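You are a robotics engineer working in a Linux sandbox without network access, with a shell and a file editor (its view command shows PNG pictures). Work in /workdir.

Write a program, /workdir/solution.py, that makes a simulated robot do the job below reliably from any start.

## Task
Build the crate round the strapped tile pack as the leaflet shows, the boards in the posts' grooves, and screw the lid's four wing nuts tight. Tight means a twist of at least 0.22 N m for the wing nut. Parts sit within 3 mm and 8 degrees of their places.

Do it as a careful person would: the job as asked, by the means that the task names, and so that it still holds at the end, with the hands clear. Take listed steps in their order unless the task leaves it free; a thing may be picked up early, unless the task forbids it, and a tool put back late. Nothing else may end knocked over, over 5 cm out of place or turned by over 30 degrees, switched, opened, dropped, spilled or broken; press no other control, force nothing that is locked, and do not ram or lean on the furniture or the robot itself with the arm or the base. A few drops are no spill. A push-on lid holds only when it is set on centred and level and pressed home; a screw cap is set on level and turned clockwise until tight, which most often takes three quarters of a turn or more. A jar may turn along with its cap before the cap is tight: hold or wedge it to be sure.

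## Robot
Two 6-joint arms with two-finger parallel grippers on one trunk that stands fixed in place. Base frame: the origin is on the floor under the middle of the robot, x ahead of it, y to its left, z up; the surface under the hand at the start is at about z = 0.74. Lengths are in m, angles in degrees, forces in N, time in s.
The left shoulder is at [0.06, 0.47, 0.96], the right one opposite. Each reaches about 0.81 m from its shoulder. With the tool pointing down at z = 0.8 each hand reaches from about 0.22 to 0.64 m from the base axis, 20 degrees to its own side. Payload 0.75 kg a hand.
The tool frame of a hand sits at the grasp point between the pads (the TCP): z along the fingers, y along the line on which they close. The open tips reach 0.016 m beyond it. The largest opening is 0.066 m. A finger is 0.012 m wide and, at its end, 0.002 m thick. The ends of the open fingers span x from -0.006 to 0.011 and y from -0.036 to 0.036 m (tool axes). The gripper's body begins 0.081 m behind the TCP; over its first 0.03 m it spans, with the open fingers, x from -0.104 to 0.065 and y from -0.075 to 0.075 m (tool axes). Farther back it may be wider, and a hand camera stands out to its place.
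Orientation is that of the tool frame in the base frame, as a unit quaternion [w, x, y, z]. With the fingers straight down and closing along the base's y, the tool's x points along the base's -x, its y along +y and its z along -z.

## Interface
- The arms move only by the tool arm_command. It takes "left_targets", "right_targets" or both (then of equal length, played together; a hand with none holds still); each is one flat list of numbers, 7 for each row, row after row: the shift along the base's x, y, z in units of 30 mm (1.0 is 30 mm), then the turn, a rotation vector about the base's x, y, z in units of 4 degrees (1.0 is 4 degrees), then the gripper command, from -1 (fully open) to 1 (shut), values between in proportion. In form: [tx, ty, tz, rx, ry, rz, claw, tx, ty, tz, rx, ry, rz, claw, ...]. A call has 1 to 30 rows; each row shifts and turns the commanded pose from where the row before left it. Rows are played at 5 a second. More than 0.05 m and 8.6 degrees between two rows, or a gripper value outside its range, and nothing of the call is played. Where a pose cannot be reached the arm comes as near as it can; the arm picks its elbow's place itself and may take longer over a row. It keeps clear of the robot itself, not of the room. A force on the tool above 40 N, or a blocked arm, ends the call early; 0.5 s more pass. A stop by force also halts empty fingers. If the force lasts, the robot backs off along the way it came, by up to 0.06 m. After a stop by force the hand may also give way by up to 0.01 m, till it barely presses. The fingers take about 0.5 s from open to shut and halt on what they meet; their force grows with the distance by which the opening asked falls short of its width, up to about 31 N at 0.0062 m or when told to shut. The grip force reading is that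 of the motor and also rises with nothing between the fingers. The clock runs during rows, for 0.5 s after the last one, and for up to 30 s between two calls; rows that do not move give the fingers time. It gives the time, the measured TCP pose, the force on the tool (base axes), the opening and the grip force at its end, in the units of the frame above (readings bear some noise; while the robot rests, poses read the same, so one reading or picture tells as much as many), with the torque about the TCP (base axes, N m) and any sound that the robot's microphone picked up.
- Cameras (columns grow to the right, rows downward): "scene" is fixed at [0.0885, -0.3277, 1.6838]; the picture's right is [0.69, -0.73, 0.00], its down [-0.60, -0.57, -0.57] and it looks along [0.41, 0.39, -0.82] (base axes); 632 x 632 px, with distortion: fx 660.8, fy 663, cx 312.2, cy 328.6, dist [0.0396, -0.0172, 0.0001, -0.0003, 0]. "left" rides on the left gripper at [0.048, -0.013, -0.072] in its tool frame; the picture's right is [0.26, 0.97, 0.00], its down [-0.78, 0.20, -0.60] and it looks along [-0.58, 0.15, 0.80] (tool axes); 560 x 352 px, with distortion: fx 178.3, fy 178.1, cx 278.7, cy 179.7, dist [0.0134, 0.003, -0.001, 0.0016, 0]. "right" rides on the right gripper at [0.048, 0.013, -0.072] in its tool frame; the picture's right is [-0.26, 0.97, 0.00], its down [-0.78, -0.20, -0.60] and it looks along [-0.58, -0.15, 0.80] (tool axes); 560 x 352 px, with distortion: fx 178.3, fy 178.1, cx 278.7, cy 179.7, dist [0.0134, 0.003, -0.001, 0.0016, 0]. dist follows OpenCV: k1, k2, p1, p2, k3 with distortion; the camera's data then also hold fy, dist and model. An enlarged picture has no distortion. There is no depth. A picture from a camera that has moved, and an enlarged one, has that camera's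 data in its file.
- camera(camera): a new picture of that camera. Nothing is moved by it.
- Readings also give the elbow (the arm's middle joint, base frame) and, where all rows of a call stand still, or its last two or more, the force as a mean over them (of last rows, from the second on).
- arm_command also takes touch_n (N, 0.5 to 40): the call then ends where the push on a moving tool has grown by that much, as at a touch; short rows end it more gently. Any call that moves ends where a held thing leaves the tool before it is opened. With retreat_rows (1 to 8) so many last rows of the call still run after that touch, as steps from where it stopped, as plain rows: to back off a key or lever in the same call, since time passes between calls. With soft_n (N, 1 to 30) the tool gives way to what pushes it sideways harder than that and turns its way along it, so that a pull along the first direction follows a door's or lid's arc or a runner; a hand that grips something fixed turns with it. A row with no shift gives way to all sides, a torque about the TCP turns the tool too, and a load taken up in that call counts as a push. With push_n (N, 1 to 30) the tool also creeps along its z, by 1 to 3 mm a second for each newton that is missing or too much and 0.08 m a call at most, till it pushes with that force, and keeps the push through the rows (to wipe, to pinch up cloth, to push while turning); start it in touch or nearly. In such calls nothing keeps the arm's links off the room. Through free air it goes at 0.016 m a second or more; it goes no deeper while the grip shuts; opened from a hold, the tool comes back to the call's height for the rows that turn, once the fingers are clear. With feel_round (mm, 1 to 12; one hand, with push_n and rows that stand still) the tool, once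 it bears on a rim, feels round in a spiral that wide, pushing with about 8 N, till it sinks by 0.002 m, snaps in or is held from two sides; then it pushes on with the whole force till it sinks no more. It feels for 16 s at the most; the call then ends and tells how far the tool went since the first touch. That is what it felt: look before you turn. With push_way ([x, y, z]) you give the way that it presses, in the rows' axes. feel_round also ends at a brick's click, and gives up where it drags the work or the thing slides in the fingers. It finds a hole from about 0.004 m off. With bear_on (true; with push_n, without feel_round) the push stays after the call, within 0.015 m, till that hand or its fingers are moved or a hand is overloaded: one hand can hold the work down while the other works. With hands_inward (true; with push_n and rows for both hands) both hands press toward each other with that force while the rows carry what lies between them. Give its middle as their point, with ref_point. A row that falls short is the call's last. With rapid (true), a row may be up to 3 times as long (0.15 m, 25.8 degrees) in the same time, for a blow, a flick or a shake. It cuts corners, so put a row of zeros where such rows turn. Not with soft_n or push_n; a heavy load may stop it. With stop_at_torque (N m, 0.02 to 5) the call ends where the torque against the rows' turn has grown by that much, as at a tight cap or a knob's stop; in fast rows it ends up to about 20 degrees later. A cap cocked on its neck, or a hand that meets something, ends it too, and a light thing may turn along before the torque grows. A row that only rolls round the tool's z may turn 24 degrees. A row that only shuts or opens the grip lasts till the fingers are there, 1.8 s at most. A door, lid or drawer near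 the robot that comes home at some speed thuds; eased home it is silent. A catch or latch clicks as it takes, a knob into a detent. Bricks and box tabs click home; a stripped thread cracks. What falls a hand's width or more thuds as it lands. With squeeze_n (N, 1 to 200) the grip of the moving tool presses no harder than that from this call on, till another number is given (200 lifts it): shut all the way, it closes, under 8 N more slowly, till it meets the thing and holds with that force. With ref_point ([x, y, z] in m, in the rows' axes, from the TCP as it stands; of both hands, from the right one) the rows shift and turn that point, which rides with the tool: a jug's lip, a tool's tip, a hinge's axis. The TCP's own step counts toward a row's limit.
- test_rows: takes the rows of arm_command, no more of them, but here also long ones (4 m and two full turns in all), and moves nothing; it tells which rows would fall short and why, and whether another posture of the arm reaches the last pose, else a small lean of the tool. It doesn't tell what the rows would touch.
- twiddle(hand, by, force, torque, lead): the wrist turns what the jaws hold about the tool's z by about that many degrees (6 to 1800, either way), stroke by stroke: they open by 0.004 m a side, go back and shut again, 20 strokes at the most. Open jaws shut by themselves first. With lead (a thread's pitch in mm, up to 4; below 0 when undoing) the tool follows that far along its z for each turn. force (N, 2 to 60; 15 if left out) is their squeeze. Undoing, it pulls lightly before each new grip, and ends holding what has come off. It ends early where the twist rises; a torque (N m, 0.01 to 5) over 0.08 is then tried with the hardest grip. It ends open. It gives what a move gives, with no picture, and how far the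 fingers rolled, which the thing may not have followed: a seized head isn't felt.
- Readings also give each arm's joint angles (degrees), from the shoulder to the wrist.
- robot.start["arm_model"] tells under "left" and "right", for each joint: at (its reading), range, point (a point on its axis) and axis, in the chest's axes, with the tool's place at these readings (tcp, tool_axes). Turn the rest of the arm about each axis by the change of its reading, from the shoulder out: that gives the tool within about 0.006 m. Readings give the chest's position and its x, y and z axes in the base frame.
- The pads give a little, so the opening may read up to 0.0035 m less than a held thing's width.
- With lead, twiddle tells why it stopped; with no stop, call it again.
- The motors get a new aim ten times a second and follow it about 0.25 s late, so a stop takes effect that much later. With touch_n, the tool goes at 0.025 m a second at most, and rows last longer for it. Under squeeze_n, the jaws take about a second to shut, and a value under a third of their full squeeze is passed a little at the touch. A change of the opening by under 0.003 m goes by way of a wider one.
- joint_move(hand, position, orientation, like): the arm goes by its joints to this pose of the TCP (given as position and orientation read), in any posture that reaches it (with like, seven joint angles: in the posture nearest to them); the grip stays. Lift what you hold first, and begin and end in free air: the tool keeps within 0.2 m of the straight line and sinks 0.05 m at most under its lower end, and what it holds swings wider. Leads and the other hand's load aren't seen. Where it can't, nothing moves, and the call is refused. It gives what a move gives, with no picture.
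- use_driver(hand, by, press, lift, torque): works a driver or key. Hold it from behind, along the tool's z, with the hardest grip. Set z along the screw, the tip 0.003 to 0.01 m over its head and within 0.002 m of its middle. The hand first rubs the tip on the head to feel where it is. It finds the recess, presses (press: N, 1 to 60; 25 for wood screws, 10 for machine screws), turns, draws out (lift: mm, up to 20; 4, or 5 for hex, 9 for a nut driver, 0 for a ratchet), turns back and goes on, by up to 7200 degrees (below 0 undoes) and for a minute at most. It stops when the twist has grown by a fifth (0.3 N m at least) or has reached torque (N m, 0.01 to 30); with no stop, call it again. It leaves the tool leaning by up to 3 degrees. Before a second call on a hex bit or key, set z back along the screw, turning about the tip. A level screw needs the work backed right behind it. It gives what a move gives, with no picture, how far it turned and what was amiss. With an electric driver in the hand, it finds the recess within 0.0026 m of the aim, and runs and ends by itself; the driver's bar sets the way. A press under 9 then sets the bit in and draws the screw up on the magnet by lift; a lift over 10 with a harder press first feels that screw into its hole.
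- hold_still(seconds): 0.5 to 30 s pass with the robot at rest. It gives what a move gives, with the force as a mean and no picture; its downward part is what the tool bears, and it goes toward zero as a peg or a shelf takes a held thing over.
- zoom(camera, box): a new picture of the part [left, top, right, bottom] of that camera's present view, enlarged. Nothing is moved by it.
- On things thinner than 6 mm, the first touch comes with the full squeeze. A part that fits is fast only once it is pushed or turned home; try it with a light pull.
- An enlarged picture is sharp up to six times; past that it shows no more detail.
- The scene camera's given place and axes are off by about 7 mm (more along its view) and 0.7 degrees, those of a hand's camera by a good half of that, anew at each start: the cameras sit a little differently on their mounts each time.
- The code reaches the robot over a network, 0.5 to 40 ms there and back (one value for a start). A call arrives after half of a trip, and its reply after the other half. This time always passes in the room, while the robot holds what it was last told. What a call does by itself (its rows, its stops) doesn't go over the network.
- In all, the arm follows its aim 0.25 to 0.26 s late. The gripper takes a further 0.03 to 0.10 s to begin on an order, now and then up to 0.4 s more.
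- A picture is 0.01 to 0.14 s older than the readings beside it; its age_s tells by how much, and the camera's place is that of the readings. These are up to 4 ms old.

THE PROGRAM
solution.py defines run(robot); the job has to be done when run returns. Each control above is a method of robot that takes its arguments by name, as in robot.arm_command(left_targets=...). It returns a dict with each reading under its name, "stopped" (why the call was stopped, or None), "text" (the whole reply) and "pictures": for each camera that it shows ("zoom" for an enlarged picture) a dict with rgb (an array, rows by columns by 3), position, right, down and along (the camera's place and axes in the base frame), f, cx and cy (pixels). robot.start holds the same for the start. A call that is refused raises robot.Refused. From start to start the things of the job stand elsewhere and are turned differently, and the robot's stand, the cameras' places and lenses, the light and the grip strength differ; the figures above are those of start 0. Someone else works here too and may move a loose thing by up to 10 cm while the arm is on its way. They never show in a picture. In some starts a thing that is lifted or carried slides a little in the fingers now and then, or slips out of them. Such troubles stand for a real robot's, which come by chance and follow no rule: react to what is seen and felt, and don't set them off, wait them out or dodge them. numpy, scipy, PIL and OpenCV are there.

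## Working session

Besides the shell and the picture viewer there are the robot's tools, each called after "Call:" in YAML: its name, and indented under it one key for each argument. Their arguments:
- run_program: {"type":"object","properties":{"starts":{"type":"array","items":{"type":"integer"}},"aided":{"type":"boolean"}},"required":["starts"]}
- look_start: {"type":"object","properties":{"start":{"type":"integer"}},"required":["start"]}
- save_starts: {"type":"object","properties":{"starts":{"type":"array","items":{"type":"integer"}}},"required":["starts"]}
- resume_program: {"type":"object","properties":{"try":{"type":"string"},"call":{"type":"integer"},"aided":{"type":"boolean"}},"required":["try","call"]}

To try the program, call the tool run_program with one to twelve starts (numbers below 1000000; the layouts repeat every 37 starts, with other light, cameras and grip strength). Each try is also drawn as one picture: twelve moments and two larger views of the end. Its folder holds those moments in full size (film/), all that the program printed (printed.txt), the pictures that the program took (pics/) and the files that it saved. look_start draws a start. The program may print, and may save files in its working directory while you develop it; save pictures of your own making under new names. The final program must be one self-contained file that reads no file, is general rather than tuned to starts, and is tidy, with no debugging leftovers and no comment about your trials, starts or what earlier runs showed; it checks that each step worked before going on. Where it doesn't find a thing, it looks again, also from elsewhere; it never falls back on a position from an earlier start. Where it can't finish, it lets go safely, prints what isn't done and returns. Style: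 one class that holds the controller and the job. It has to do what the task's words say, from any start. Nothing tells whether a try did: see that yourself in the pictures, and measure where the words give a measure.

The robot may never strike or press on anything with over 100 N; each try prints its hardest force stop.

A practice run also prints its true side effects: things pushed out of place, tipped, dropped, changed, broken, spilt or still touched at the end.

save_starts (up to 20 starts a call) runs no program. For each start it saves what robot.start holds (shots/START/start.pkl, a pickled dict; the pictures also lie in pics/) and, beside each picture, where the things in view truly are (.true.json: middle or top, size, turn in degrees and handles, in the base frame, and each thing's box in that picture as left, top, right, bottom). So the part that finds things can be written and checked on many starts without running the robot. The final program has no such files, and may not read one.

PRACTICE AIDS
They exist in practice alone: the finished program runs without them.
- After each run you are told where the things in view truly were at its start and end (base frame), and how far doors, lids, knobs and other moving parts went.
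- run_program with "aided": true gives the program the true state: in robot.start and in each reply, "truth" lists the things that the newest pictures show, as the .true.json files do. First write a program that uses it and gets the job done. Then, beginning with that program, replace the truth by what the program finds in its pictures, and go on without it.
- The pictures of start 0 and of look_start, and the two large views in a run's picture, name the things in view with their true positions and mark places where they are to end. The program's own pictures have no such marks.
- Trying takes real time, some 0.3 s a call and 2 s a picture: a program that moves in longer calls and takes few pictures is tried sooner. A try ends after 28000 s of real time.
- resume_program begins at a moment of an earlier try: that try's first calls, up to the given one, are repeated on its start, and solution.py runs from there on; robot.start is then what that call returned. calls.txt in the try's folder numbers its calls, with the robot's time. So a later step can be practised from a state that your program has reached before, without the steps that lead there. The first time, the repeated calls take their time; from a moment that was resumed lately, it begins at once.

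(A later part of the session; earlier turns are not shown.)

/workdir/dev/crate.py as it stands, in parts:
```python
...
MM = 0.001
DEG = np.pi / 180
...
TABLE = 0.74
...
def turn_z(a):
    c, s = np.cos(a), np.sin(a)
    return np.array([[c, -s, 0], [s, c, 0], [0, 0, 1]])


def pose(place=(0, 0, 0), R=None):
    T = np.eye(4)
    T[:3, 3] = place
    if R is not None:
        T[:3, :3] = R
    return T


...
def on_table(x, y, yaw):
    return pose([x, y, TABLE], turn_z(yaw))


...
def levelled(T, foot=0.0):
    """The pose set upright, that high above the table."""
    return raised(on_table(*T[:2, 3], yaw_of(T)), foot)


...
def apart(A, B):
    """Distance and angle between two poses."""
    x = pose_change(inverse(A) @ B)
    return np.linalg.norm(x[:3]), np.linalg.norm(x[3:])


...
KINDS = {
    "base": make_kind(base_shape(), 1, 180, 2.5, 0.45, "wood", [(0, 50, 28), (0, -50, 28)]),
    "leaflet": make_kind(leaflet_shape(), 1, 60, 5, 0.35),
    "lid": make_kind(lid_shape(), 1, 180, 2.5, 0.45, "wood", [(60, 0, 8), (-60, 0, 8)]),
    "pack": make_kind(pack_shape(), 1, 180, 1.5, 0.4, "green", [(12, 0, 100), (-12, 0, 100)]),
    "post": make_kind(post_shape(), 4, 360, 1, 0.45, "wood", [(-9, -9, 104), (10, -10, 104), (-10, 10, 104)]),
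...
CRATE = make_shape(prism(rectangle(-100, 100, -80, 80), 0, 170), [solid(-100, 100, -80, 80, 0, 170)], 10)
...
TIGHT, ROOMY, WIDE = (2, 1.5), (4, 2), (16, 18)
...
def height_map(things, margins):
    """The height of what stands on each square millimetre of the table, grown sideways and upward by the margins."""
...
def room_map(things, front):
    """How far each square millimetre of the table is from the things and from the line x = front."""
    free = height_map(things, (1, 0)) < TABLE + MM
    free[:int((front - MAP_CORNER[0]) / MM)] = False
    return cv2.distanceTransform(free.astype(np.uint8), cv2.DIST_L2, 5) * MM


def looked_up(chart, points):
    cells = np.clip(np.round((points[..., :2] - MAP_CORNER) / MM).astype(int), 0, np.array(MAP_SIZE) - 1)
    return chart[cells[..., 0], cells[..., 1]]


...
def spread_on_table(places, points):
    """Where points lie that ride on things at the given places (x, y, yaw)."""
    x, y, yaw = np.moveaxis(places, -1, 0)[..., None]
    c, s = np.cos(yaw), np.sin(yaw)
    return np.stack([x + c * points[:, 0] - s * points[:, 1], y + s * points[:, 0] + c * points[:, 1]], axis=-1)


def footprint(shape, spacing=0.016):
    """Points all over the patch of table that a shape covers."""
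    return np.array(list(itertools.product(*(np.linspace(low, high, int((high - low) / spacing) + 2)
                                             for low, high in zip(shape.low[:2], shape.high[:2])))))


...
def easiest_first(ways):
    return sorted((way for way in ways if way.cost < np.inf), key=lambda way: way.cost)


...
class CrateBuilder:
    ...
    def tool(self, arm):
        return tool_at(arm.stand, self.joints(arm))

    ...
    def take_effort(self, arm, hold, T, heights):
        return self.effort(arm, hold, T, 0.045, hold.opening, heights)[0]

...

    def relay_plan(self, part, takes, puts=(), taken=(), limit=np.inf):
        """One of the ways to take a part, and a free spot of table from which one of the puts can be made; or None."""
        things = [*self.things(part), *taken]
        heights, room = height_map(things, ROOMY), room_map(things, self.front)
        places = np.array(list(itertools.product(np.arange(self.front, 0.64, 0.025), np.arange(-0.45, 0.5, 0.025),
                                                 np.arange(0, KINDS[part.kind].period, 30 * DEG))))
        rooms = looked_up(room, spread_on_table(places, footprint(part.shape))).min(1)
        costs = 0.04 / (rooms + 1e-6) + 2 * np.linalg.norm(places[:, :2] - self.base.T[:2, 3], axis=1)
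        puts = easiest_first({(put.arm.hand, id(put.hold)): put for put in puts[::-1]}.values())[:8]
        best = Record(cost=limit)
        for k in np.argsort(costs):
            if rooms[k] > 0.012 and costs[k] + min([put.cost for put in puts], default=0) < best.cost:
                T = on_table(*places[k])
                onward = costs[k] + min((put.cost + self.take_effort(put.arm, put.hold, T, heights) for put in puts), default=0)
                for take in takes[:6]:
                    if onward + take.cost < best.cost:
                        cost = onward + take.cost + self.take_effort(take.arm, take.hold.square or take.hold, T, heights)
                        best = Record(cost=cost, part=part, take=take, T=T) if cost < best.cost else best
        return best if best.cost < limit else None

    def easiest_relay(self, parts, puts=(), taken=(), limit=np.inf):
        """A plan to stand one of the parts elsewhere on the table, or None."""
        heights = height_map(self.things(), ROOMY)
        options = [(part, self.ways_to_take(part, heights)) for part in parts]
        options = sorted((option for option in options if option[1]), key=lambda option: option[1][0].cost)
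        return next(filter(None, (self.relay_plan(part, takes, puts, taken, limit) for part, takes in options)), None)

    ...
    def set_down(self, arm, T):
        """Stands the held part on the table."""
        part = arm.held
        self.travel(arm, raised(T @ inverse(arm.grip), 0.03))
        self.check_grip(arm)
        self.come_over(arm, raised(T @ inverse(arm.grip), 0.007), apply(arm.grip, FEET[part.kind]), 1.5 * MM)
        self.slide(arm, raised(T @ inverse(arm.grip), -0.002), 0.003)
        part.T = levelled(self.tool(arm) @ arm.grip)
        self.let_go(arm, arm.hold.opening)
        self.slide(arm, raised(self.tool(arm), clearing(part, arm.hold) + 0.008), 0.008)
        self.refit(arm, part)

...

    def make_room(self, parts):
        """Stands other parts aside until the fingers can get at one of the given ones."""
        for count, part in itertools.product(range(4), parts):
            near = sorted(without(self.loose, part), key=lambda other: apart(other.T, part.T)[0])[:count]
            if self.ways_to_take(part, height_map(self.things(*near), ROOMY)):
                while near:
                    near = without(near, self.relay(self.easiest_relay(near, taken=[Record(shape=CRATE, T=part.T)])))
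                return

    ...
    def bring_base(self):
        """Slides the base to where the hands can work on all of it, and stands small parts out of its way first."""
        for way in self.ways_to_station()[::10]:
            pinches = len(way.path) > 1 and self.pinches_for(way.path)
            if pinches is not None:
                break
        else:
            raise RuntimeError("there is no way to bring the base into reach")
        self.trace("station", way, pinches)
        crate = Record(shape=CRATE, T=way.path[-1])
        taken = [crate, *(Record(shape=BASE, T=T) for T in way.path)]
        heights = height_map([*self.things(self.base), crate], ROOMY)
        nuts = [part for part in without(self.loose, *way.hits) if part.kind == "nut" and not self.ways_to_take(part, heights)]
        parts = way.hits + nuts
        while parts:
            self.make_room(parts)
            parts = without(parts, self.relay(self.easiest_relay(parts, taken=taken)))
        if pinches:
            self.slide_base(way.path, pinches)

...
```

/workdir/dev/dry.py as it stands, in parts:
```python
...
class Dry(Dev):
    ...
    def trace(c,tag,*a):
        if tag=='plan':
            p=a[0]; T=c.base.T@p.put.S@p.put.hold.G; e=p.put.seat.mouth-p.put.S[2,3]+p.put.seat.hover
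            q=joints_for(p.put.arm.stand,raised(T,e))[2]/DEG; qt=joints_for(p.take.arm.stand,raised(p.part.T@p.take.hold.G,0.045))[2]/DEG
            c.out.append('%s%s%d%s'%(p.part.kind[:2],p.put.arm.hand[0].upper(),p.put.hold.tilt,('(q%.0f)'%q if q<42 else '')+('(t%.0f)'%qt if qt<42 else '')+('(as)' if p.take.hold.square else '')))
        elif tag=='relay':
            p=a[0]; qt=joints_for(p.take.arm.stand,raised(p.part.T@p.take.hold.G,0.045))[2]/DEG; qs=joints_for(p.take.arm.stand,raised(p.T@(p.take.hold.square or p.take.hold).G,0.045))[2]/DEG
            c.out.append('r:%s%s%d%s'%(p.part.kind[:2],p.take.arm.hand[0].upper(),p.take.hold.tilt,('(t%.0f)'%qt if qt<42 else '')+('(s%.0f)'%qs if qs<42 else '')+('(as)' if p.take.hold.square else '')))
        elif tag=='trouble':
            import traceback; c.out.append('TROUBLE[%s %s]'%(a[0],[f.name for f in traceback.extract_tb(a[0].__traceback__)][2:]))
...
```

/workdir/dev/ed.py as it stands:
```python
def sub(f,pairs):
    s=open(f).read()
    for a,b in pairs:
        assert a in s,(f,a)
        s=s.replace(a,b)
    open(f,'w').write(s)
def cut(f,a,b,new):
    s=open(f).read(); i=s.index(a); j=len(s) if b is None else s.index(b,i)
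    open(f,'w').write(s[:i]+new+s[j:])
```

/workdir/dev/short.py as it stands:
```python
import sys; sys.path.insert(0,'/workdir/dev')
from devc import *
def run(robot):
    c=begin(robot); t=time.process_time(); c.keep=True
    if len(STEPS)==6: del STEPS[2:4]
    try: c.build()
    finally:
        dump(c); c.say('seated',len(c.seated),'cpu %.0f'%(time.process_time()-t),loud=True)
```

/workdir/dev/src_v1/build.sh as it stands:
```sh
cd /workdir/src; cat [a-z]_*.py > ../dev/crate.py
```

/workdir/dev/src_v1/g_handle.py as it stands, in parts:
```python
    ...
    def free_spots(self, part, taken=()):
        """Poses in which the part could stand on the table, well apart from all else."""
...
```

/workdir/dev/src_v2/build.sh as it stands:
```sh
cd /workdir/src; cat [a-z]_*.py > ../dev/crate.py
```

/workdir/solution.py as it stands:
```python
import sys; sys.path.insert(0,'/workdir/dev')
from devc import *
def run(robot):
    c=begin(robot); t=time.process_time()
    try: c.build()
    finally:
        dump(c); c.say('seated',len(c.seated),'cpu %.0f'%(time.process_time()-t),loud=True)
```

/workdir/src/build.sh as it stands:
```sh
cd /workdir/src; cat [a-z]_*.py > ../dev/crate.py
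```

View /workdir/dev/a.png

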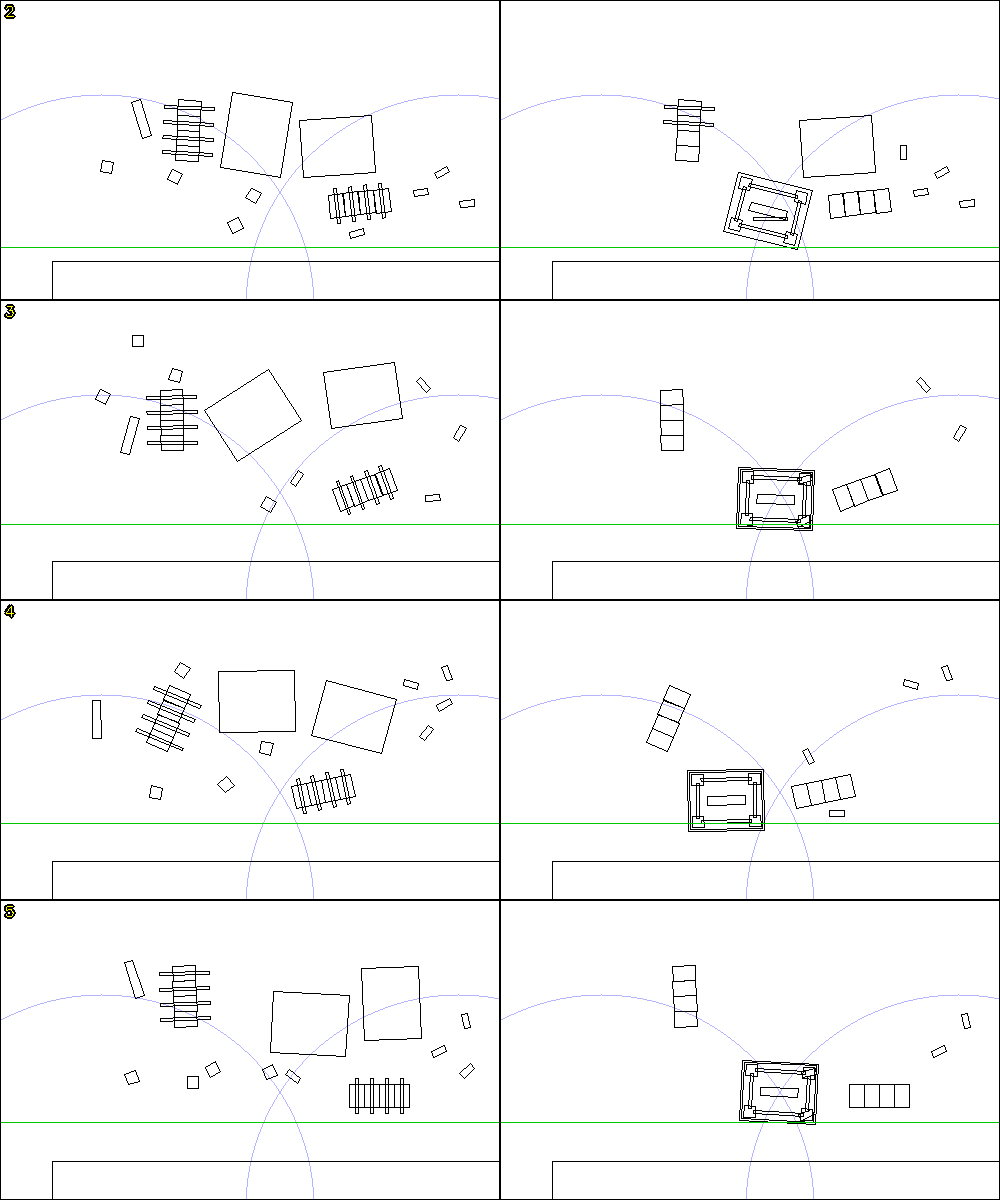

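```bash
cd /workdir/dev; cat ed.py; cat > e1.py <<'E'
from ed import *
cut('g_handle','    def relay_plan(','    def easiest_relay(','''    def free_spots(self, part, things):
        """Poses in which a part could stand, on the table or for a nut also on the seated lid, the roomy and near ones first."""
        places = np.array(list(itertools.product(np.arange(self.front, 0.64, 0.025), np.arange(-0.45, 0.5, 0.025),
                                                 np.arange(0, KINDS[part.kind].period, 30 * DEG))))
        rooms = looked_up(room_map(things, self.front), spread_on_table(places, footprint(part.shape))).min(1)
        spots = [Record(T=on_table(*place), cost=0.04 / room + 2 * np.linalg.norm(place[:2] - self.base.T[:2, 3]))
                 for place, room in zip(places, rooms) if room > 0.012]
        if any(other.kind == "lid" for other in self.seated):
            spots += [Record(T=self.base.T @ pose([x * MM, y * MM, 0.14], turn_z(yaw * DEG)), cost=2.5)
                      for x, y, yaws in ((0, 45, (-30, 0, 30)), (0, -45, (-30, 0, 30)), (65, 0, (60, 90, 120)), (-65, 0, (60, 90, 120)))
                      for yaw in yaws]
        return easiest_first(spots)

    def relay_plan(self, part, takes, puts=(), taken=(), limit=np.inf):
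        """One of the ways to take a part, and a free spot from which one of the puts can be made; or None."""
        things = [*self.things(part), *taken]
        heights, best = height_map(things, ROOMY), Record(cost=limit)
        puts = easiest_first({(put.arm.hand, id(put.hold)): put for put in puts[::-1]}.values())[:16]

        def cheapest(ways, T, spent):
            choice = Record(cost=best.cost - spent, way=None)
            for way in itertools.takewhile(lambda way: way.cost + way.hold.cost < choice.cost, ways):
                cost = way.cost + self.take_effort(way.arm, way.hold.square or way.hold, T, heights)
                choice = Record(cost=cost, way=way) if cost < choice.cost else choice
            return choice

        for spot in self.free_spots(part, things):
            if all(any(apart(way.arm.stand, spot.T)[0] < 0.8 for way in ways) for ways in (takes, puts) if ways):
                onward = cheapest(puts, spot.T, spot.cost + takes[0].cost) if puts else Record(cost=0, way=True)
                take = onward.way and cheapest(takes, spot.T, spot.cost + onward.cost)
                if take and take.way:
                    best = Record(cost=spot.cost + onward.cost + take.cost, part=part, take=take.way, T=spot.T)
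        return best if best.cost < limit else None

''')
sub('g_handle',[('part.T = levelled(self.tool(arm) @ arm.grip)\n','part.T = levelled(self.tool(arm) @ arm.grip, T[2, 3] - TABLE)\n')])
E
python3 e1.py; sh ../src/build.sh; sed -i "s/('(s%.0f)'%qs if qs<42 else '')/('(s%.0f)'%qs if qs<42 else '')+('^' if p.T[2,3]>0.8 else '')/" dry.py; OMP_NUM_THREADS=1 python3 dry.py 2 3 4 5
```

```text
def sub(f,pairs):
    s=open(f).read()
    for a,b in pairs:
        assert a in s,(f,a)
        s=s.replace(a,b)
    open(f,'w').write(s)
def cut(f,a,b,new):
    s=open(f).read(); i=s.index(a); j=len(s) if b is None else s.index(b,i)
    open(f,'w').write(s[:i]+new+s[j:])
2 n10 minq 36 10s r:poL0 r:poL0 r:shR0 r:shR0 r:nuR0 paL10 poL0 poL0 poL0 poL30 shR0 r:shR10(s34) shL10 loL0 loL0 shR0 TROUBLE[there is no way to bring the next part into reach ['fill_seat', 'within_grasp', 'relay']] TROUBLE[there is no way to bring the next part into reach ['fill_seat', 'within_grasp', 'relay']] TROUBLE[there is no way to bring the next part into reach ['fill_seat', 'within_grasp', 'relay']] TROUBLE[there is no way to bring the next part into reach ['fill_seat', 'within_grasp', 'relay']] TROUBLE[there is no way to bring the next part into reach ['fill_seat', 'within_grasp', 'relay']]
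3 n16 minq 37 32s r:nuR0 r:poL0 paL20 poL0 poL0 poL30 r:poL50 poR10 shR0 r:shR10(s36) shL20 loL0 loL-10 shR0 shR-50(q40) loL0 loL10 liR10(as) nuR0 nuR0 TROUBLE[there is no way to bring the next part into reach ['fill_seat', 'within_grasp', 'relay']] TROUBLE[there is no way to bring the next part into reach ['fill_seat', 'within_grasp', 'relay']] TROUBLE[there is no way to bring the next part into reach ['fill_seat', 'within_grasp', 'relay']] TROUBLE[there is no way to bring the next part into reach ['fill_seat', 'within_grasp', 'relay']] TROUBLE[there is no way to bring the next part into reach ['fill_seat', 'within_grasp', 'relay']]
4 n14 minq 42 44s r:poL0 r:poL20 paL0 poL0 poL0 poL10 poL30 r:shR0 shL0 r:shR0 shL0 loL0 loL0 r:shR0 shL0 r:shR0 shL0 loL0 loL0(as) liR40 r:nuR0 r:nuR0 r:nuR0 TROUBLE[the nut is out of reach ['fill_seat', 'within_grasp']] r:nuR0 r:nuR0 r:nuR0 TROUBLE[the nut is out of reach ['fill_seat', 'within_grasp']] r:nuR0 r:nuR0 r:nuR0 TROUBLE[the nut is out of reach ['fill_seat', 'within_grasp']] r:nuR0 r:nuR0 r:nuR0 TROUBLE[the nut is out of reach ['fill_seat', 'within_grasp']] r:nuR0 r:nuR0 r:nuR0 TROUBLE[the nut is out of reach ['fill_seat', 'within_grasp']]
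5 n16 minq 26 41s r:poL0 r:nuR0 paL30 poL0 poL0 poL20 r:poL10(s38) poR40 shR0 shR40(q33) loL0 loL-20 shR0 shR50(q40) loL30(t41) loL10(as) liR10 nuR0 nuR0 TROUBLE[there is no way to bring the next part into reach ['fill_seat', 'within_grasp', 'relay']] TROUBLE[there is no way to bring the next part into reach ['fill_seat', 'within_grasp', 'relay']] TROUBLE[there is no way to bring the next part into reach ['fill_seat', 'within_grasp', 'relay']] TROUBLE[there is no way to bring the next part into reach ['fill_seat', 'within_grasp', 'relay']] TROUBLE[there is no way to bring the next part into reach ['fill_seat', 'within_grasp', 'relay']]
Not done: the wing nuts, because there is no way to bring the next part into reach.
Not done: the wing nuts, because there is no way to bring the next part into reach.
Not done: the upper boards, the lid, the wing nuts, because there is no way to bring the next part into reach.
Not done: the wing nuts, because the nut is out of reach.Traceback (most recent call last):
  File "/workdir/dev/e1.py", line 2, in <module>
    cut('g_handle','    def relay_plan(','    def easiest_relay(','''    def free_spots(self, part, things):
    ~~~^^^^^^^^^^^^^^^^^^^^^^^^^^^^^^^^^^^^^^^^^^^^^^^^^^^^^^^^^^^^^^^^^^^^^^^^^^^^^^^^^^^^^^^^^^^^^^^^^^^^^
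            """Poses in which a part could stand, on the table or for a nut also on the seated lid, the roomy and near ones first."""
            ^^^^^^^^^^^^^^^^^^^^^^^^^^^^^^^^^^^^^^^^^^^^^^^^^^^^^^^^^^^^^^^^^^^^^^^^^^^^^^^^^^^^^^^^^^^^^^^^^^^^^^^^^^^^^^^^^^^^^^^^^
    ...<31 lines>...
    
    
    ''')
    ^^^^
  File "/workdir/dev/ed.py", line 8, in cut
    s=open(f).read(); i=s.index(a); j=len(s) if b is None else s.index(b,i)
      ~~~~^^^
FileNotFoundError: [Errno 2] No such file or directory: 'g_handle'
```

```bash
cd /workdir/dev; cat > ed.py <<'E'
def path(f): return f if '.' in f else '/workdir/src/%s.py'%f
def sub(f,pairs):
    f=path(f); s=open(f).read()
    for a,b in pairs:
        assert a in s,(f,a)
        s=s.replace(a,b)
    open(f,'w').write(s)
def cut(f,a,b,new):
    f=path(f); s=open(f).read(); i=s.index(a); j=len(s) if b is None else s.index(b,i)
    open(f,'w').write(s[:i]+new+s[j:])
E
sed -i 's/itertools.takewhile(lambda way: way.cost + way.hold.cost < choice.cost, ways)/filter(lambda way: way.cost + way.hold.cost < choice.cost, ways)/' e1.py; python3 e1.py; sh ../src/build.sh;  OMP_NUM_THREADS=1 python3 dry.py 2 3 4 5
```

```text
2 n10 minq 40 38s r:poL0 r:poL0 r:shR0 r:shR0 r:nuR0 paL10 poL0 poL0 poL0 poL30 shR0 r:shR20 shL10 loL0 loL0 shR0 TROUBLE[there is no way to bring the next part into reach ['fill_seat', 'within_grasp', 'relay']] TROUBLE[there is no way to bring the next part into reach ['fill_seat', 'within_grasp', 'relay']] TROUBLE[there is no way to bring the next part into reach ['fill_seat', 'within_grasp', 'relay']] TROUBLE[there is no way to bring the next part into reach ['fill_seat', 'within_grasp', 'relay']] TROUBLE[there is no way to bring the next part into reach ['fill_seat', 'within_grasp', 'relay']]
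3 n18 minq 42 40s r:nuR0 r:poL0 paL20 poL0 poL0 poL30 r:poL50 poR10 shR0 r:shR20 shL10 loL0 loL-10 shR0 r:shR20 shL10 loL0 loL10 liR10(as) nuR0 nuR0 r:nuR0^ nuL0 r:nuR10^ nuL0
4 n18 minq 42 45s r:poL0 r:poL20 paL0 poL0 poL0 poL10 poL30 r:shR0 shL0 r:shR0 shL0 loL0 loL0 r:shR0 shL0 r:shR0 shL0 loL0 loL0(as) liR40 r:nuR20^ nuL0 r:nuR20^ nuL0 r:nuR20^ nuL0 r:nuR20^ nuL0
5 n18 minq 40 59s r:poL0 r:nuR0 paL30 poL0 poL0 poL20 r:poL30 poR20 shR0 r:shR50 shL0 loL0 loL-20 shR0 shR50(q40) loL30(t41) loL10(as) liR10 nuR0 nuR0 r:nuR0^ nuL0 r:nuR0^ nuL0
Not done: the upper boards, the lid, the wing nuts, because there is no way to bring the next part into reach.
```

```bash
cd /workdir/dev; cat > e1.py <<'E'
from ed import *
sub('g_handle',[('def make_room(self, parts):','def make_room(self, parts, taken=()):'),('taken=[Record(shape=CRATE, T=part.T)]','taken=[*taken, Record(shape=CRATE, T=part.T)]')])
sub('h_job',[('''            self.make_room(parts)
            parts = without''','''            self.make_room(parts, taken)
            parts = without''')])
E
python3 e1.py; sh ../src/build.sh;  time OMP_NUM_THREADS=1 python3 dry.py 2 `seq 6 22` 2>&1 | cut -c1-420
```

```text
2 n18 minq 40 54s r:poL0 r:poL0 r:shR0 r:shR0 r:nuR0 paL10 poL0 poL0 poL0 poL30 shR0 r:shR20 shL10 loL0 loL0 shR0 r:shR20 shL10 loL0 loL10 liR10 nuR0 nuR0 r:nuR0^ nuL0 r:nuR10^ nuL0
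6 n18 minq 40 54s paL10 poL0 poL10 r:poL20 poL10 poL40(t40) shR0 shR10 loL0 loL-20(q41) shR0 shR10 loL0 loL30 liR20(t42) nuR0 nuR0 nuR0 r:nuR0^ nuL0
7 n18 minq 40 48s r:poL0 paL20 poL0 poL0 poL20 r:poL20 poR20 shR0 r:shR30 shL10 loL0 loL-10 shR0 r:shR-20(s39) shL10 loL0 loL10 liR10 nuR0 nuR0 r:nuR30(s40)^ nuL0 r:nuR20^ nuL0
8 n18 minq 35 55s paL0 poL0 poL0 poL0 r:poL30 poL0 r:shR0 shL0 r:shR0 shL0 loL0 loL0 r:shR0 shL0 r:shR0 shL0 loL0 loL0(as) r:liR0 liL30 r:nuR0 nuL0 r:nuR0 nuL0 r:nuR0 nuL0 r:nuR0 nuL0
9 n18 minq 40 58s r:poR0 paL10 poL0 poR0 poL0 poL30 shR0 shR10 loL0 loL-20(q41) shR0 shR10 loL0 loL30 liR0 nuR0 nuR0 r:nuR10 nuR0 r:nuR30^ nuL0
10 n18 minq 37 62s paL20 poL0 poL0 poL-20 r:poL20 poR20(t42) shR0 shR30 loL0 loL-10 shR0 shR-20(q41) loL0 loL10 liR10 nuR0 nuR0 nuR0(q40)(t41) r:nuR30^ nuL0
11 n18 minq 41 42s paL10 poL0 poL0 poL20 r:poL50 poR0 shR0 r:shR20 shL10 loL0 loL0 shR0 shR50(q41) loL0 loL0 liR10 nuR0 nuR0 r:nuR0^ nuL0 r:nuR0^ nuL0
12 n18 minq 41 53s paL10 poL0 poL0 poL10 r:poL20 poR10 shR0 r:shR20 shL0 loL0 loL0 shR0 r:shR20 shL0 loL0 loL0 liR0 nuR0 nuR0 r:nuR0^ nuL0 r:nuR0^ nuL0
13 n18 minq 42 62s paL10 poL0 poL0 poL0 r:poL30 poR10 shR0 shR10 loL0 loL-10 shR0 shR10 loL0 loL10 liR0 nuR0 nuR0 r:nuR10^ nuL0 r:nuR10^ nuL0
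14 n18 minq 42 61s paL0 poL0 poL0 poL0 poL0 shL10 shL20 loL0 loL0 shR20 r:shR0 shL0 loL0 loL0 liR30 nuR0 r:nuR0 nuL0 r:nuR20^ nuL0 r:nuR40 nuL0
15 n18 minq 42 51s paL10 poL0 poL0 poL10 r:poL30 poR20 shR0 shR10 loL0 loL-30 shR0 shR10 loL0 loL30 liR0 nuR0 nuR0 nuR0 r:nuR30^ nuL0
16 n18 minq 42 67s r:nuL0 paL0 poL0 poL0 poL0 poL0 r:shR0 shL0 r:shR0 shL0 loL0 loL0 r:shR0 shL0 r:shR0 shL0 loL0 loL0 r:liR0 liL30 nuL0 r:nuR0 nuL0 r:nuR0 nuL0 r:nuR30 nuL0
17 n18 minq 42 47s r:nuR10 paL20 poR0 poL0 poL0 r:poL0 poR0 shR0 r:shR0 shL0 loL0 loL-20 shR0 r:shR0 shL0 loL0 loL20 liR0 nuR0 nuR0 r:nuR0^ nuL0 r:nuR30 r:nuR0^ nuL0
18 n18 minq 42 54s paL20 poL0 poL0 poL20 poL30 shR0 r:shR10 shL10 loL0 loL-10 shR0 r:shR10 shL10 loL0 loL10 liR0 nuR0 nuR0 r:nuR0^ nuL0 r:nuR40 r:nuL20 nuL0
19 n18 minq 41 53s r:poL0 paL20 poL0 poL0 poL10(q41) r:poL30 poR0 shR0 r:shR0 shL0 loL0 loL-10 shR0 r:shR20 shL10 loL0 loL10 liR0 nuR0 nuR0 r:nuR0^ nuL0 r:nuR50 r:nuL20 nuL0
20 n18 minq 40 63s r:poL0 paL20 poL0 poL0 poL10 r:poL40(t41) poR10 shR0 shR10 loL0 loL-30 shR0 shR10 loL0 loL30 liR10 nuR0 nuR0 nuR0 r:nuR0^ nuL0
21 n18 minq 42 62s r:poL0 r:poR0 paL10 poL0 poL0 poL0 poR10 shR0 shR20 loL0(t42) loL-10 shR0 shR20 loL20 loL30 liR10 nuR0 nuR0 r:nuR0^ nuL0 r:nuR10^ nuL0
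22 n18 minq 37 40s paL20 poL0 poL0 poL20 r:poL50(s41) poR10 shR0 shR40(q41) loL0 loL-20 shR0 shR40(q41) loL20 loL20(as) liR10 nuR0 nuR0 r:nuR0^ nuL0 r:nuR30^(as) nuL0
real	8m30.513s
user	16m19.766s
sys	0m2.282s
```

```bash
cd /workdir; cp dev/short.py solution.py; cd dev; (OMP_NUM_THREADS=1 nice python3 dry.py `seq 23 36` > dry1.txt 2>&1 &)
```

```text
(no output)
```

Call:
run_program:
  starts: [1,11,26,13]

```text
start 1: the program ran to its end; ended at 1493 s after 906 calls; force stops 0; side effects: none; picture: runs/043_start1/film.png
truly, at the start (base frame, m): crate base middle [0.324, 0.136, 0.815], turned -166.0 degrees; strapped tile pack middle [0.514, 0.493, 0.79], turned 8.0 degrees; grooved post middle [0.636, 0.379, 0.792], turned 47.0 degrees; grooved post middle [0.483, 0.117, 0.792], turned -117.0 degrees; grooved post middle [0.575, 0.407, 0.792], turned 120.0 degrees; grooved post middle [0.36, 0.355, 0.792], turned 12.0 degrees; long side board middle [0.424, 0.331, 0.774], turned -110.0 degrees; long side board middle [0.462, 0.317, 0.774], turned -110.0 degrees; long side board middle [0.499, 0.304, 0.774], turned -110.0 degrees; long side board middle [0.537, 0.29, 0.774], turned -110.0 degrees; short side board middle [0.272, -0.179, 0.774], turned -12.0 degrees; short side board middle [0.28, -0.139, 0.774], turned -12.0 degrees; short side board middle [0.288, -0.1, 0.774], turned -12.0 degrees; short side board middle [0.296, -0.061, 0.774], turned -12.0 degrees; crate lid middle [0.579, -0.32, 0.756], turned -8.0 degrees; wing nut middle [0.513, -0.177, 0.75], turned 19.0 degrees
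truly, at the end (base frame, m): crate base middle [0.344, 0.119, 0.815], turned 175.0 degrees; strapped tile pack middle [0.344, 0.12, 0.818], turned -5.0 degrees; grooved post middle [0.274, 0.181, 0.82], turned -95.0 degrees; grooved post middle [0.424, 0.168, 0.82], turned 175.0 degrees; grooved post middle [0.264, 0.071, 0.82], turned -5.0 degrees; grooved post middle [0.414, 0.057, 0.82], turned 85.0 degrees; long side board middle [0.424, 0.331, 0.774], turned -110.0 degrees; long side board middle [0.462, 0.317, 0.774], turned -110.0 degrees; long side board middle [0.499, 0.304, 0.774], turned -110.0 degrees; long side board middle [0.537, 0.29, 0.774], turned -110.0 degrees; short side board middle [0.272, -0.179, 0.774], turned -12.0 degrees; short side board middle [0.28, -0.139, 0.774], turned -12.0 degrees; short side board middle [0.288, -0.1, 0.774], turned -12.0 degrees; short side board middle [0.296, -0.061, 0.774], turned -12.0 degrees; crate lid middle [0.344, 0.12, 0.888], turned -5.0 degrees; wing nut middle [0.423, 0.167, 0.89], turned 135.0 degrees
210 277s TROUBLE the post sticks on its way down ['<lambda>', 'fill_seat', 'let_down']
528 766s TROUBLE the nut is not down on the lid ['<lambda>', 'fill_seat', 'tighten']
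632 949s TROUBLE the nut does not get tight ['<lambda>', 'fill_seat', 'tighten', 'run_down']
722 1127s TROUBLE the nut does not get tight ['<lambda>', 'fill_seat', 'tighten', 'run_down']
813 1304s TROUBLE the nut does not get tight ['<lambda>', 'fill_seat', 'tighten', 'run_down']
902 1479s TROUBLE the nut does not get tight ['<lambda>', 'fill_seat', 'tighten', 'run_down']
Not done: the wing nuts, because the nut does not get tight.
906 1493s seated 7 cpu 88

start 11: the program ran to its end; ended at 1077 s after 754 calls; force stops 0; side effects: none; picture: runs/043_start11/film.png
truly, at the start (base frame, m): crate base middle [0.402, 0.054, 0.815], turned -39.0 degrees; strapped tile pack middle [0.529, 0.463, 0.79], turned 7.0 degrees; grooved post middle [0.653, 0.114, 0.792], turned 7.0 degrees; grooved post middle [0.663, 0.35, 0.792], turned -39.0 degrees; grooved post middle [0.319, 0.285, 0.792], turned 102.0 degrees; grooved post middle [0.307, 0.481, 0.792], turned 47.0 degrees; long side board middle [0.46, 0.298, 0.774], turned -65.0 degrees; long side board middle [0.496, 0.314, 0.774], turned -65.0 degrees; long side board middle [0.533, 0.331, 0.774], turned -65.0 degrees; long side board middle [0.569, 0.348, 0.774], turned -65.0 degrees; short side board middle [0.354, -0.253, 0.774], turned 3.0 degrees; short side board middle [0.352, -0.213, 0.774], turned 3.0 degrees; short side board middle [0.35, -0.173, 0.774], turned 3.0 degrees; short side board middle [0.348, -0.133, 0.774], turned 3.0 degrees; crate lid middle [0.526, -0.19, 0.756], turned -89.0 degrees; wing nut middle [0.41, -0.468, 0.75], turned -43.0 degrees
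truly, at the end (base frame, m): crate base middle [0.312, 0.023, 0.815], turned -91.0 degrees; strapped tile pack middle [0.313, 0.023, 0.818], turned -90.0 degrees; grooved post middle [0.366, -0.052, 0.82], turned 89.0 degrees; grooved post middle [0.257, -0.05, 0.82], turned -1.0 degrees; grooved post middle [0.367, 0.098, 0.82], turned 180.0 degrees; grooved post middle [0.258, 0.099, 0.82], turned -91.0 degrees; long side board middle [0.46, 0.298, 0.774], turned -65.0 degrees; long side board middle [0.496, 0.314, 0.774], turned -65.0 degrees; long side board middle [0.533, 0.331, 0.774], turned -65.0 degrees; long side board middle [0.569, 0.348, 0.774], turned -65.0 degrees; short side board middle [0.354, -0.253, 0.774], turned 3.0 degrees; short side board middle [0.352, -0.213, 0.774], turned 3.0 degrees; short side board middle [0.35, -0.173, 0.774], turned 3.0 degrees; short side board middle [0.348, -0.133, 0.774], turned 3.0 degrees; crate lid middle [0.313, 0.024, 0.888], turned -91.0 degrees; wing nut middle [0.703, -0.245, 0.75], turned -100.0 degrees
666 972s TROUBLE the nut has slid in the fingers ['<lambda>', 'fill_seat', 'within_grasp', 'relay', 'pick', 'insist_on_grip']
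687 997s TROUBLE the nut has slid in the fingers ['<lambda>', 'fill_seat', 'within_grasp', 'relay', 'pick', 'insist_on_grip']
706 1019s TROUBLE the nut has slid in the fingers ['<lambda>', 'fill_seat', 'within_grasp', 'relay', 'pick', 'insist_on_grip']
724 1039s TROUBLE the nut has slid in the fingers ['<lambda>', 'fill_seat', 'within_grasp', 'relay', 'pick', 'insist_on_grip']
744 1061s TROUBLE the nut has slid in the fingers ['<lambda>', 'fill_seat', 'within_grasp', 'relay', 'pick', 'insist_on_grip']
Not done: the wing nuts, because the nut has slid in the fingers.
754 1077s seated 8 cpu 122

start 26: the program ran to its end; ended at 875 s after 641 calls; force stops 0; side effects: cr nut0 is still touched; picture: runs/043_start26/film.png
truly, at the start (base frame, m): crate base middle [0.507, -0.04, 0.815], turned 26.0 degrees; strapped tile pack middle [0.588, 0.297, 0.79], turned -21.0 degrees; grooved post middle [0.285, 0.246, 0.792], turned -133.0 degrees; grooved post middle [0.268, -0.008, 0.792], turned 109.0 degrees; grooved post middle [0.34, 0.031, 0.792], turned -127.0 degrees; grooved post middle [0.345, 0.319, 0.792], turned 154.0 degrees; long side board middle [0.407, 0.161, 0.774], turned -91.0 degrees; long side board middle [0.447, 0.16, 0.774], turned -91.0 degrees; long side board middle [0.487, 0.16, 0.774], turned -91.0 degrees; long side board middle [0.527, 0.159, 0.774], turned -91.0 degrees; short side board middle [0.367, -0.316, 0.774], turned 34.0 degrees; short side board middle [0.344, -0.283, 0.774], turned 34.0 degrees; short side board middle [0.322, -0.25, 0.774], turned 34.0 degrees; short side board middle [0.3, -0.216, 0.774], turned 34.0 degrees; crate lid middle [0.522, -0.268, 0.756], turned -88.0 degrees; wing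 nut middle [0.446, -0.469, 0.75], turned 113.0 degrees
truly, at the end (base frame, m): crate base middle [0.294, -0.03, 0.815], turned 90.0 degrees; strapped tile pack middle [0.294, -0.031, 0.818], turned -89.0 degrees; grooved post middle [0.24, -0.106, 0.82], turned 0.0 degrees; grooved post middle [0.239, 0.044, 0.82], turned -89.0 degrees; grooved post middle [0.349, 0.045, 0.82], turned -180.0 degrees; grooved post middle [0.35, -0.105, 0.82], turned 90.0 degrees; long side board middle [0.407, 0.161, 0.774], turned -91.0 degrees; long side board middle [0.447, 0.16, 0.774], turned -91.0 degrees; long side board middle [0.487, 0.16, 0.774], turned -91.0 degrees; long side board middle [0.527, 0.159, 0.774], turned -91.0 degrees; short side board middle [0.367, -0.316, 0.774], turned 34.0 degrees; short side board middle [0.344, -0.283, 0.774], turned 34.0 degrees; short side board middle [0.322, -0.25, 0.774], turned 34.0 degrees; short side board middle [0.3, -0.216, 0.774], turned 34.0 degrees; crate lid middle [0.295, -0.03, 0.888], turned 90.0 degrees; wing nut middle [0.243, -0.105, 0.917], turned -45.0 degrees
640 874s TROUBLE the nut has slid in the fingers ['<lambda>', 'fill_seat', 'enter', 'insist_on_grip']
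641 875s TROUBLE there is no room to put the nut down ['empty_hands']
641 875s TROUBLE there is no room to put the nut down ['empty_hands']
641 875s TROUBLE there is no room to put the nut down ['empty_hands']
641 875s TROUBLE there is no room to put the nut down ['empty_hands']
Not done: the wing nuts, because there is no room to put the nut down.
641 875s TROUBLE there is no room to put the nut down ['empty_hands']
641 875s TROUBLE there is no room to put the nut down ['empty_hands']
641 875s TROUBLE there is no room to put the nut down ['empty_hands']
641 875s TROUBLE there is no room to put the nut down ['empty_hands']
641 875s TROUBLE there is no room to put the nut down ['empty_hands']
The hands are not parked, because there is no room to put the nut down.
641 875s seated 7 cpu 107

start 13: the program ran to its end; ended at 1350 s after 933 calls; force stops 0; side effects: none; picture: runs/043_start13/film.png
truly, at the start (base frame, m): crate base middle [0.329, 0.063, 0.815], turned -2.0 degrees; strapped tile pack middle [0.473, 0.458, 0.79], turned 27.0 degrees; grooved post middle [0.271, 0.513, 0.792], turned 171.0 degrees; grooved post middle [0.544, 0.117, 0.792], turned -75.0 degrees; grooved post middle [0.603, 0.518, 0.792], turned -11.0 degrees; grooved post middle [0.337, 0.328, 0.792], turned 61.0 degrees; long side board middle [0.416, 0.316, 0.774], turned -89.0 degrees; long side board middle [0.456, 0.317, 0.774], turned -89.0 degrees; long side board middle [0.496, 0.318, 0.774], turned -89.0 degrees; long side board middle [0.536, 0.319, 0.774], turned -89.0 degrees; short side board middle [0.291, -0.231, 0.774], turned 4.0 degrees; short side board middle [0.288, -0.191, 0.774], turned 4.0 degrees; short side board middle [0.286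, -0.151, 0.774], turned 4.0 degrees; short side board middle [0.283, -0.111, 0.774], turned 4.0 degrees; crate lid middle [0.482, -0.165, 0.756], turned -95.0 degrees; wing nut middle [0.602, -0.218, 0.75], turned -70.0 degrees
truly, at the end (base frame, m): crate base middle [0.31, -0.045, 0.815], turned -43.0 degrees; strapped tile pack middle [0.309, -0.045, 0.818], turned 137.0 degrees; grooved post middle [0.293, 0.046, 0.82], turned -134.0 degrees; grooved post middle [0.327, -0.136, 0.82], turned 46.0 degrees; grooved post middle [0.402, -0.057, 0.82], turned 137.0 degrees; grooved post middle [0.218, -0.035, 0.82], turned -43.0 degrees; long side board middle [0.416, 0.316, 0.774], turned -89.0 degrees; long side board middle [0.456, 0.317, 0.774], turned -89.0 degrees; long side board middle [0.496, 0.318, 0.774], turned -89.0 degrees; long side board middle [0.536, 0.319, 0.774], turned -89.0 degrees; short side board middle [0.279, -0.266, 0.774], turned 12.0 degrees; short side board middle [0.453, -0.399, 0.766], turned 0.0 degrees; short side board middle [0.404, -0.324, 0.766], turned 0.0 degrees; short side board middle [0.606, -0.4, 0.766], turned 90.0 degrees; crate lid middle [0.31, -0.044, 0.888], turned -43.0 degrees; wing nut middle [0.602, -0.218, 0.75], turned -70.0 degrees
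442 622s TROUBLE the lid is not where it was ['<lambda>', 'fill_seat', 'pick', 'grasp', 'refit', 'lose']
707 1017s TROUBLE the crate is not where it was ['<lambda>', 'fill_seat', 'tighten', 'sits', 'measure', 'lose']
860 1253s TROUBLE the nut is not down on the lid ['<lambda>', 'fill_seat', 'tighten']
881 1275s TROUBLE the crate is not where it was ['<lambda>', 'fill_seat', 'tighten', 'sits', 'measure', 'lose']
904 1302s TROUBLE the crate is not where it was ['<lambda>', 'fill_seat', 'tighten', 'sits', 'measure', 'lose']
930 1337s TROUBLE the nut is not down on the lid ['<lambda>', 'fill_seat', 'tighten']
Not done: the wing nuts, because the nut is not down on the lid.
933 1350s seated 8 cpu 120
```

```bash
cd /workdir; cut -c1-330 dev/dry1.txt; cd runs/043_start1; awk '$1>=410 && $1<=640' log.txt | grep -v over | cut -c1-200
```

```text
multiprocessing.pool.RemoteTraceback: 
"""
Traceback (most recent call last):
  File "/workdir/dev/dry.py", line 40, in one
    t=time.time(); c.build(); return '%d n%d minq %.0f %.0fs '%(s,len(c.seated),c.minq,time.time()-t)+' '.join(c.out)
                   ~~~~~~~^^
  File "/workdir/dev/crate.py", line 1861, in build
    self.persist(lambda: self.fill_seat(self.free_seats(seats)))
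    ~~~~~~~~~~~~^^^^^^^^^^^^^^^^^^^^^^^^^^^^^^^^^^^^^^^^^^^^^^^^
  File "/workdir/dev/crate.py", line 1844, in persist
    return step()
  File "/workdir/dev/crate.py", line 1861, in <lambda>
    self.persist(lambda: self.fill_seat(self.free_seats(seats)))
                         ~~~~~~~~~~~~~~^^^^^^^^^^^^^^^^^^^^^^^^
  File "/workdir/dev/crate.py", line 1808, in fill_seat
    plan = self.within_grasp(parts, puts)
  File "/workdir/dev/crate.py", line 1795, in within_grasp
    leaning = [Record(arm=puts[0].arm, hold=hold, cost=hold.cost) for hold in HOLDS[parts[0].kind] if hold.tilt in (30, 60)]
                                                                                    ~~~~~^^^
IndexError: list index out of range
"""

The above exception was the direct cause of the following exception:

Traceback (most recent call last):
  File "/workdir/dev/dry.py", line 44, in <module>
    for o in p.imap(one,map(int,sys.argv[1:])): print(o,flush=True)
             ~~~~~~^^^^^^^^^^^^^^^^^^^^^^^^^^^
IndexError: list index out of range
411 565s refit nut [-0.1  0.1  0.1][ 0.4 -0.   1.1] 0.43/0.35/141
412 567s grasp [ 0.9  0.6 -1.2]
413 568s shut 36.9
415 570s grip right [ 0.  -0.2  0.7][ 0.2 -0.  -0.1] 0.34/0.20/115
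417 575s grip right [0.1 0.5 0.8][ 0.1 -0.1 -0.1] 0.37/0.31/115
424 584s refit nut [ 0.  -0.7  1.1][ 0.   0.1 -1.2] 0.34/0.25/141
424 584s PLAN nut left tilt 0 [ 75.  55. 140.] from [398.3   0.2] short 0 cost 2.3
428 597s refit nut [0.4 0.6 1.3][-0.1 -0.1 -0.3] 0.29/0.23/144
431 600s refit nut [-0.3  0.1  0.5][-0.1  0.  -0.1] 0.31/0.26/142
432 602s grasp [-1.7  0.2  0.4]
433 604s shut 36.9
435 605s grip left [-0.3 -0.1 -0.2][-0.6  0.   0.1] 0.26/0.16/115
441 624s grip left [-0.4 -0.   0. ][-0.2  0.   0. ] 0.58/0.51/115
444 624s measure [-0.1  0.1  1.1][ 0.   0.  -0.1] 0.55/1356 | [-0.3 -0.2 -0.4][-0.1  0.   0.1] 0.56/411 cam [0. 0. 0.][0. 0. 0.]
444 624s align [[ 1.1  2.8 17.7]]
448 631s grip left [-0.4  0.1  0.3][-0.2  0.   0. ] 0.57/0.50/115
451 631s measure [ 0.  -0.1  0.9][-0. -0. -0.] 0.55/1294 | [-0.3 -0.1 -0.3][0.1 0.  0.1] 0.55/437 cam [0. 0. 0.][0. 0. 0.]
451 631s align [[-0.2 -0.3  3.8]]
453 634s grip left [-0.4  0.2  0.4][-0.4  0.   0.1] 0.53/0.42/115
456 634s measure [-0.1  0.   0.9][ 0.  0. -0.] 0.54/1253 | [-0.3 -0.1 -0.3][0.3 0.  0.1] 0.53/452 cam [0. 0. 0.][0. 0. 0.]
456 634s align [[-0.   0.7 -2.8]]
458 641s grip left [-0.3 -0.5  0.5][-1.3  0.   0.1] 0.53/0.37/115
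461 641s measure [-0.2 -0.9  0.6][-0.4  0.  -0. ] 0.50/1822 | [-0.4  0.5  0.6][1.5 0.  0. ] 0.50/230 cam [0. 0. 0.][0. 0. 0.]
461 641s align [[-0.5  0.7 -2.9]]
468 656s stroke [ 1.2  1.1 21.7] q5 144 twist 0.03 gap 25.8 
473 666s stroke [ 1.4  1.9 19.1] q5 144 twist 0.00 gap 26.2 
478 675s stroke [ 0.8  1.6 20.7] q5 144 twist 0.02 gap 26.8 
483 686s stroke [-0.   1.7 18.5] q5 144 twist 0.10 gap 25.7 
488 696s stroke [-0.9  0.5 19.2] q5 144 twist 0.05 gap 25.9 
493 706s stroke [-0.8  0.2 20.4] q5 144 twist 0.11 gap 26.2 
498 717s stroke [ 0.1  1.1 20. ] q5 145 twist 0.08 gap 26.4 
504 730s stroke [ 0.2  1.7 19.8] q5 145 twist 0.04 gap 25.6 
509 739s stroke [ 0.1  1.2 18.9] q5 144 twist 0.03 gap 25.7 
514 750s stroke [-0.1  1.3 21.7] q5 144 twist 0.11 gap 26.0 
519 760s stopped stopped in row 9 (left hand): the torque grew by the amount asked; the commanded pose is now the measured one
519 760s stroke [-0.9 -0.2 21.2] q5 54 twist -0.04 gap 34.6 stopped in row 9 (left hand): the torque grew by the amount asked; the commanded pose is now the measured one
521 761s stroke [-1.6  0.7 21.3] q5 54 twist 0.55 gap 34.2 
521 761s tight 0.55107544280952 0.0443405254552367
522 763s stopped stopped in row 3 (left hand): the held thing left the tool; the commanded pose is now the measured one
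528 766s measure [-0.3 -1.4  0.4][-0.5  0.1 -0. ] 0.55/1965 | [ 2.6 -2.1 -0. ][-0.1  0.1 10.3] 0.13/534 cam [0. 0. 0.][0. 0. 0.]
528 766s seated [-2.6  3.2  0.2][ -0.5  -0.1 -30.1] 0.13
528 766s TROUBLE the nut is not down on the lid ['<lambda>', 'fill_seat', 'tighten']
536 779s stopped stopped in row 3 (left hand): the held thing left the tool; the commanded pose is now the measured one
536 779s stroke [ 1.2 -0.  22.5] q5 -61 twist -0.04 gap 24.0 stopped in row 3 (left hand): the held thing left the tool; the commanded pose is now the measured one
538 780s stroke [ 0.6 -0.3 22.4] q5 -59 twist 0.04 gap 26.5 
539 781s stroke [ 0.4 -0.4 22.4] q5 -56 twist 0.09 gap 26.5 
540 782s stroke [ 0.3 -0.3 22.3] q5 -52 twist 0.04 gap 26.5 
541 783s stroke [ 0.2 -0.2 22.3] q5 -50 twist 0.11 gap 26.5 
542 784s stroke [-0.1  0.  22.4] q5 -47 twist 0.05 gap 26.5 
543 785s stroke [-0.1  0.  22.5] q5 -44 twist 0.02 gap 26.5 
544 786s stroke [-0.1  0.  22.6] q5 -41 twist 0.04 gap 26.5 
545 787s stroke [-0.   0.  22.6] q5 -38 twist 0.07 gap 26.5 
546 788s stroke [-0.3  0.2 22.7] q5 -35 twist 0.04 gap 26.5 
547 789s stroke [ 0.1 -0.3 22.6] q5 -32 twist 0.00 gap 26.5 
548 790s stroke [-0.2  0.  22.6] q5 -28 twist 0.06 gap 26.5 
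549 791s stroke [-0.2  0.  22.7] q5 -26 twist 0.05 gap 26.5 
555 801s stroke [ 4.4  7.  19.5] q5 144 twist 0.08 gap 25.8 
564 818s stroke [ 1.5  4.6 12.3] q5 145 twist 0.02 gap 26.4 
570 829s stroke [ 0.9  2.4 18.6] q5 144 twist 0.06 gap 26.5 
575 838s stroke [-0.5  2.7 18.6] q5 145 twist 0.05 gap 26.3 
580 848s stroke [ 0.6  1.4 21.3] q5 144 twist 0.03 gap 26.2 
585 858s stroke [ 0.1  1.6 19.9] q5 144 twist 0.05 gap 26.4 
590 868s stroke [ 0.5  1.9 19.6] q5 144 twist -0.03 gap 26.3 
595 877s stroke [-0.5  2.2 20.2] q5 144 twist -0.06 gap 26.2 
600 887s stroke [-0.4  2.3 21.5] q5 144 twist -0.00 gap 26.7 
605 897s stroke [-0.5  1.7 21.6] q5 144 twist 0.04 gap 26.4 
610 906s stroke [-0.5  3.1 20.7] q5 144 twist 0.06 gap 26.3 
615 916s stroke [ 0.6  1.8 21.4] q5 145 twist 0.04 gap 26.2 
622 929s stroke [-0.2  2.4 19.5] q5 144 twist 0.06 gap 26.2 
627 939s stroke [-0.3  1.9 19.9] q5 144 twist 0.03 gap 26.4 
632 949s stroke [ 0.2  2.  20. ] q5 144 twist -0.02 gap 26.4 
632 949s TROUBLE the nut does not get tight ['<lambda>', 'fill_seat', 'tighten', 'run_down']
```

```bash
cd /workdir/runs/043_start1; ls dbg | tail -12; ls pics | tail -5; grep -n "" calls.txt | sed -n 515,545p | cut -c1-160
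```

```text
0428_refit.jpg
0431_refit.jpg
0435_grip.jpg
0441_grip.jpg
0444_measure.jpg
0448_grip.jpg
0451_measure.jpg
0453_grip.jpg
0456_measure.jpg
0458_grip.jpg
0461_measure.jpg
0528_measure.jpg
576_zoom.png
577_zoom.json
577_zoom.png
578_zoom.json
578_zoom.png
515:515 751.7 s arm_command
516:516 754.2 s arm_command
517:517 755.9 s arm_command
518:518 756.9 s arm_command
519:519 759.6 s arm_command
520:520 760.4 s arm_command
521:521 761.3 s arm_command
522:522 762.8 s arm_command
523:523 764.2 s arm_command
524:524 765.9 s arm_command
525:525 765.9 s zoom
526:526 766.0 s zoom
527:527 766.0 s zoom
528:528 766.1 s zoom
529:529 768.9 s arm_command
530:530 769.6 s joint_move
531:531 771.4 s arm_command
532:532 772.7 s arm_command
533:533 774.5 s arm_command
534:534 776.2 s arm_command
535:535 777.6 s arm_command
536:536 778.7 s arm_command
537:537 779.4 s arm_command
538:538 780.4 s arm_command
539:539 781.3 s arm_command
540:540 782.2 s arm_command
541:541 783.2 s arm_command
542:542 784.1 s arm_command
543:543 785.1 s arm_command
544:544 786.0 s arm_command
545:545 786.9 s arm_command
```

View /workdir/runs/043_start1/dbg/0528_measure.jpg

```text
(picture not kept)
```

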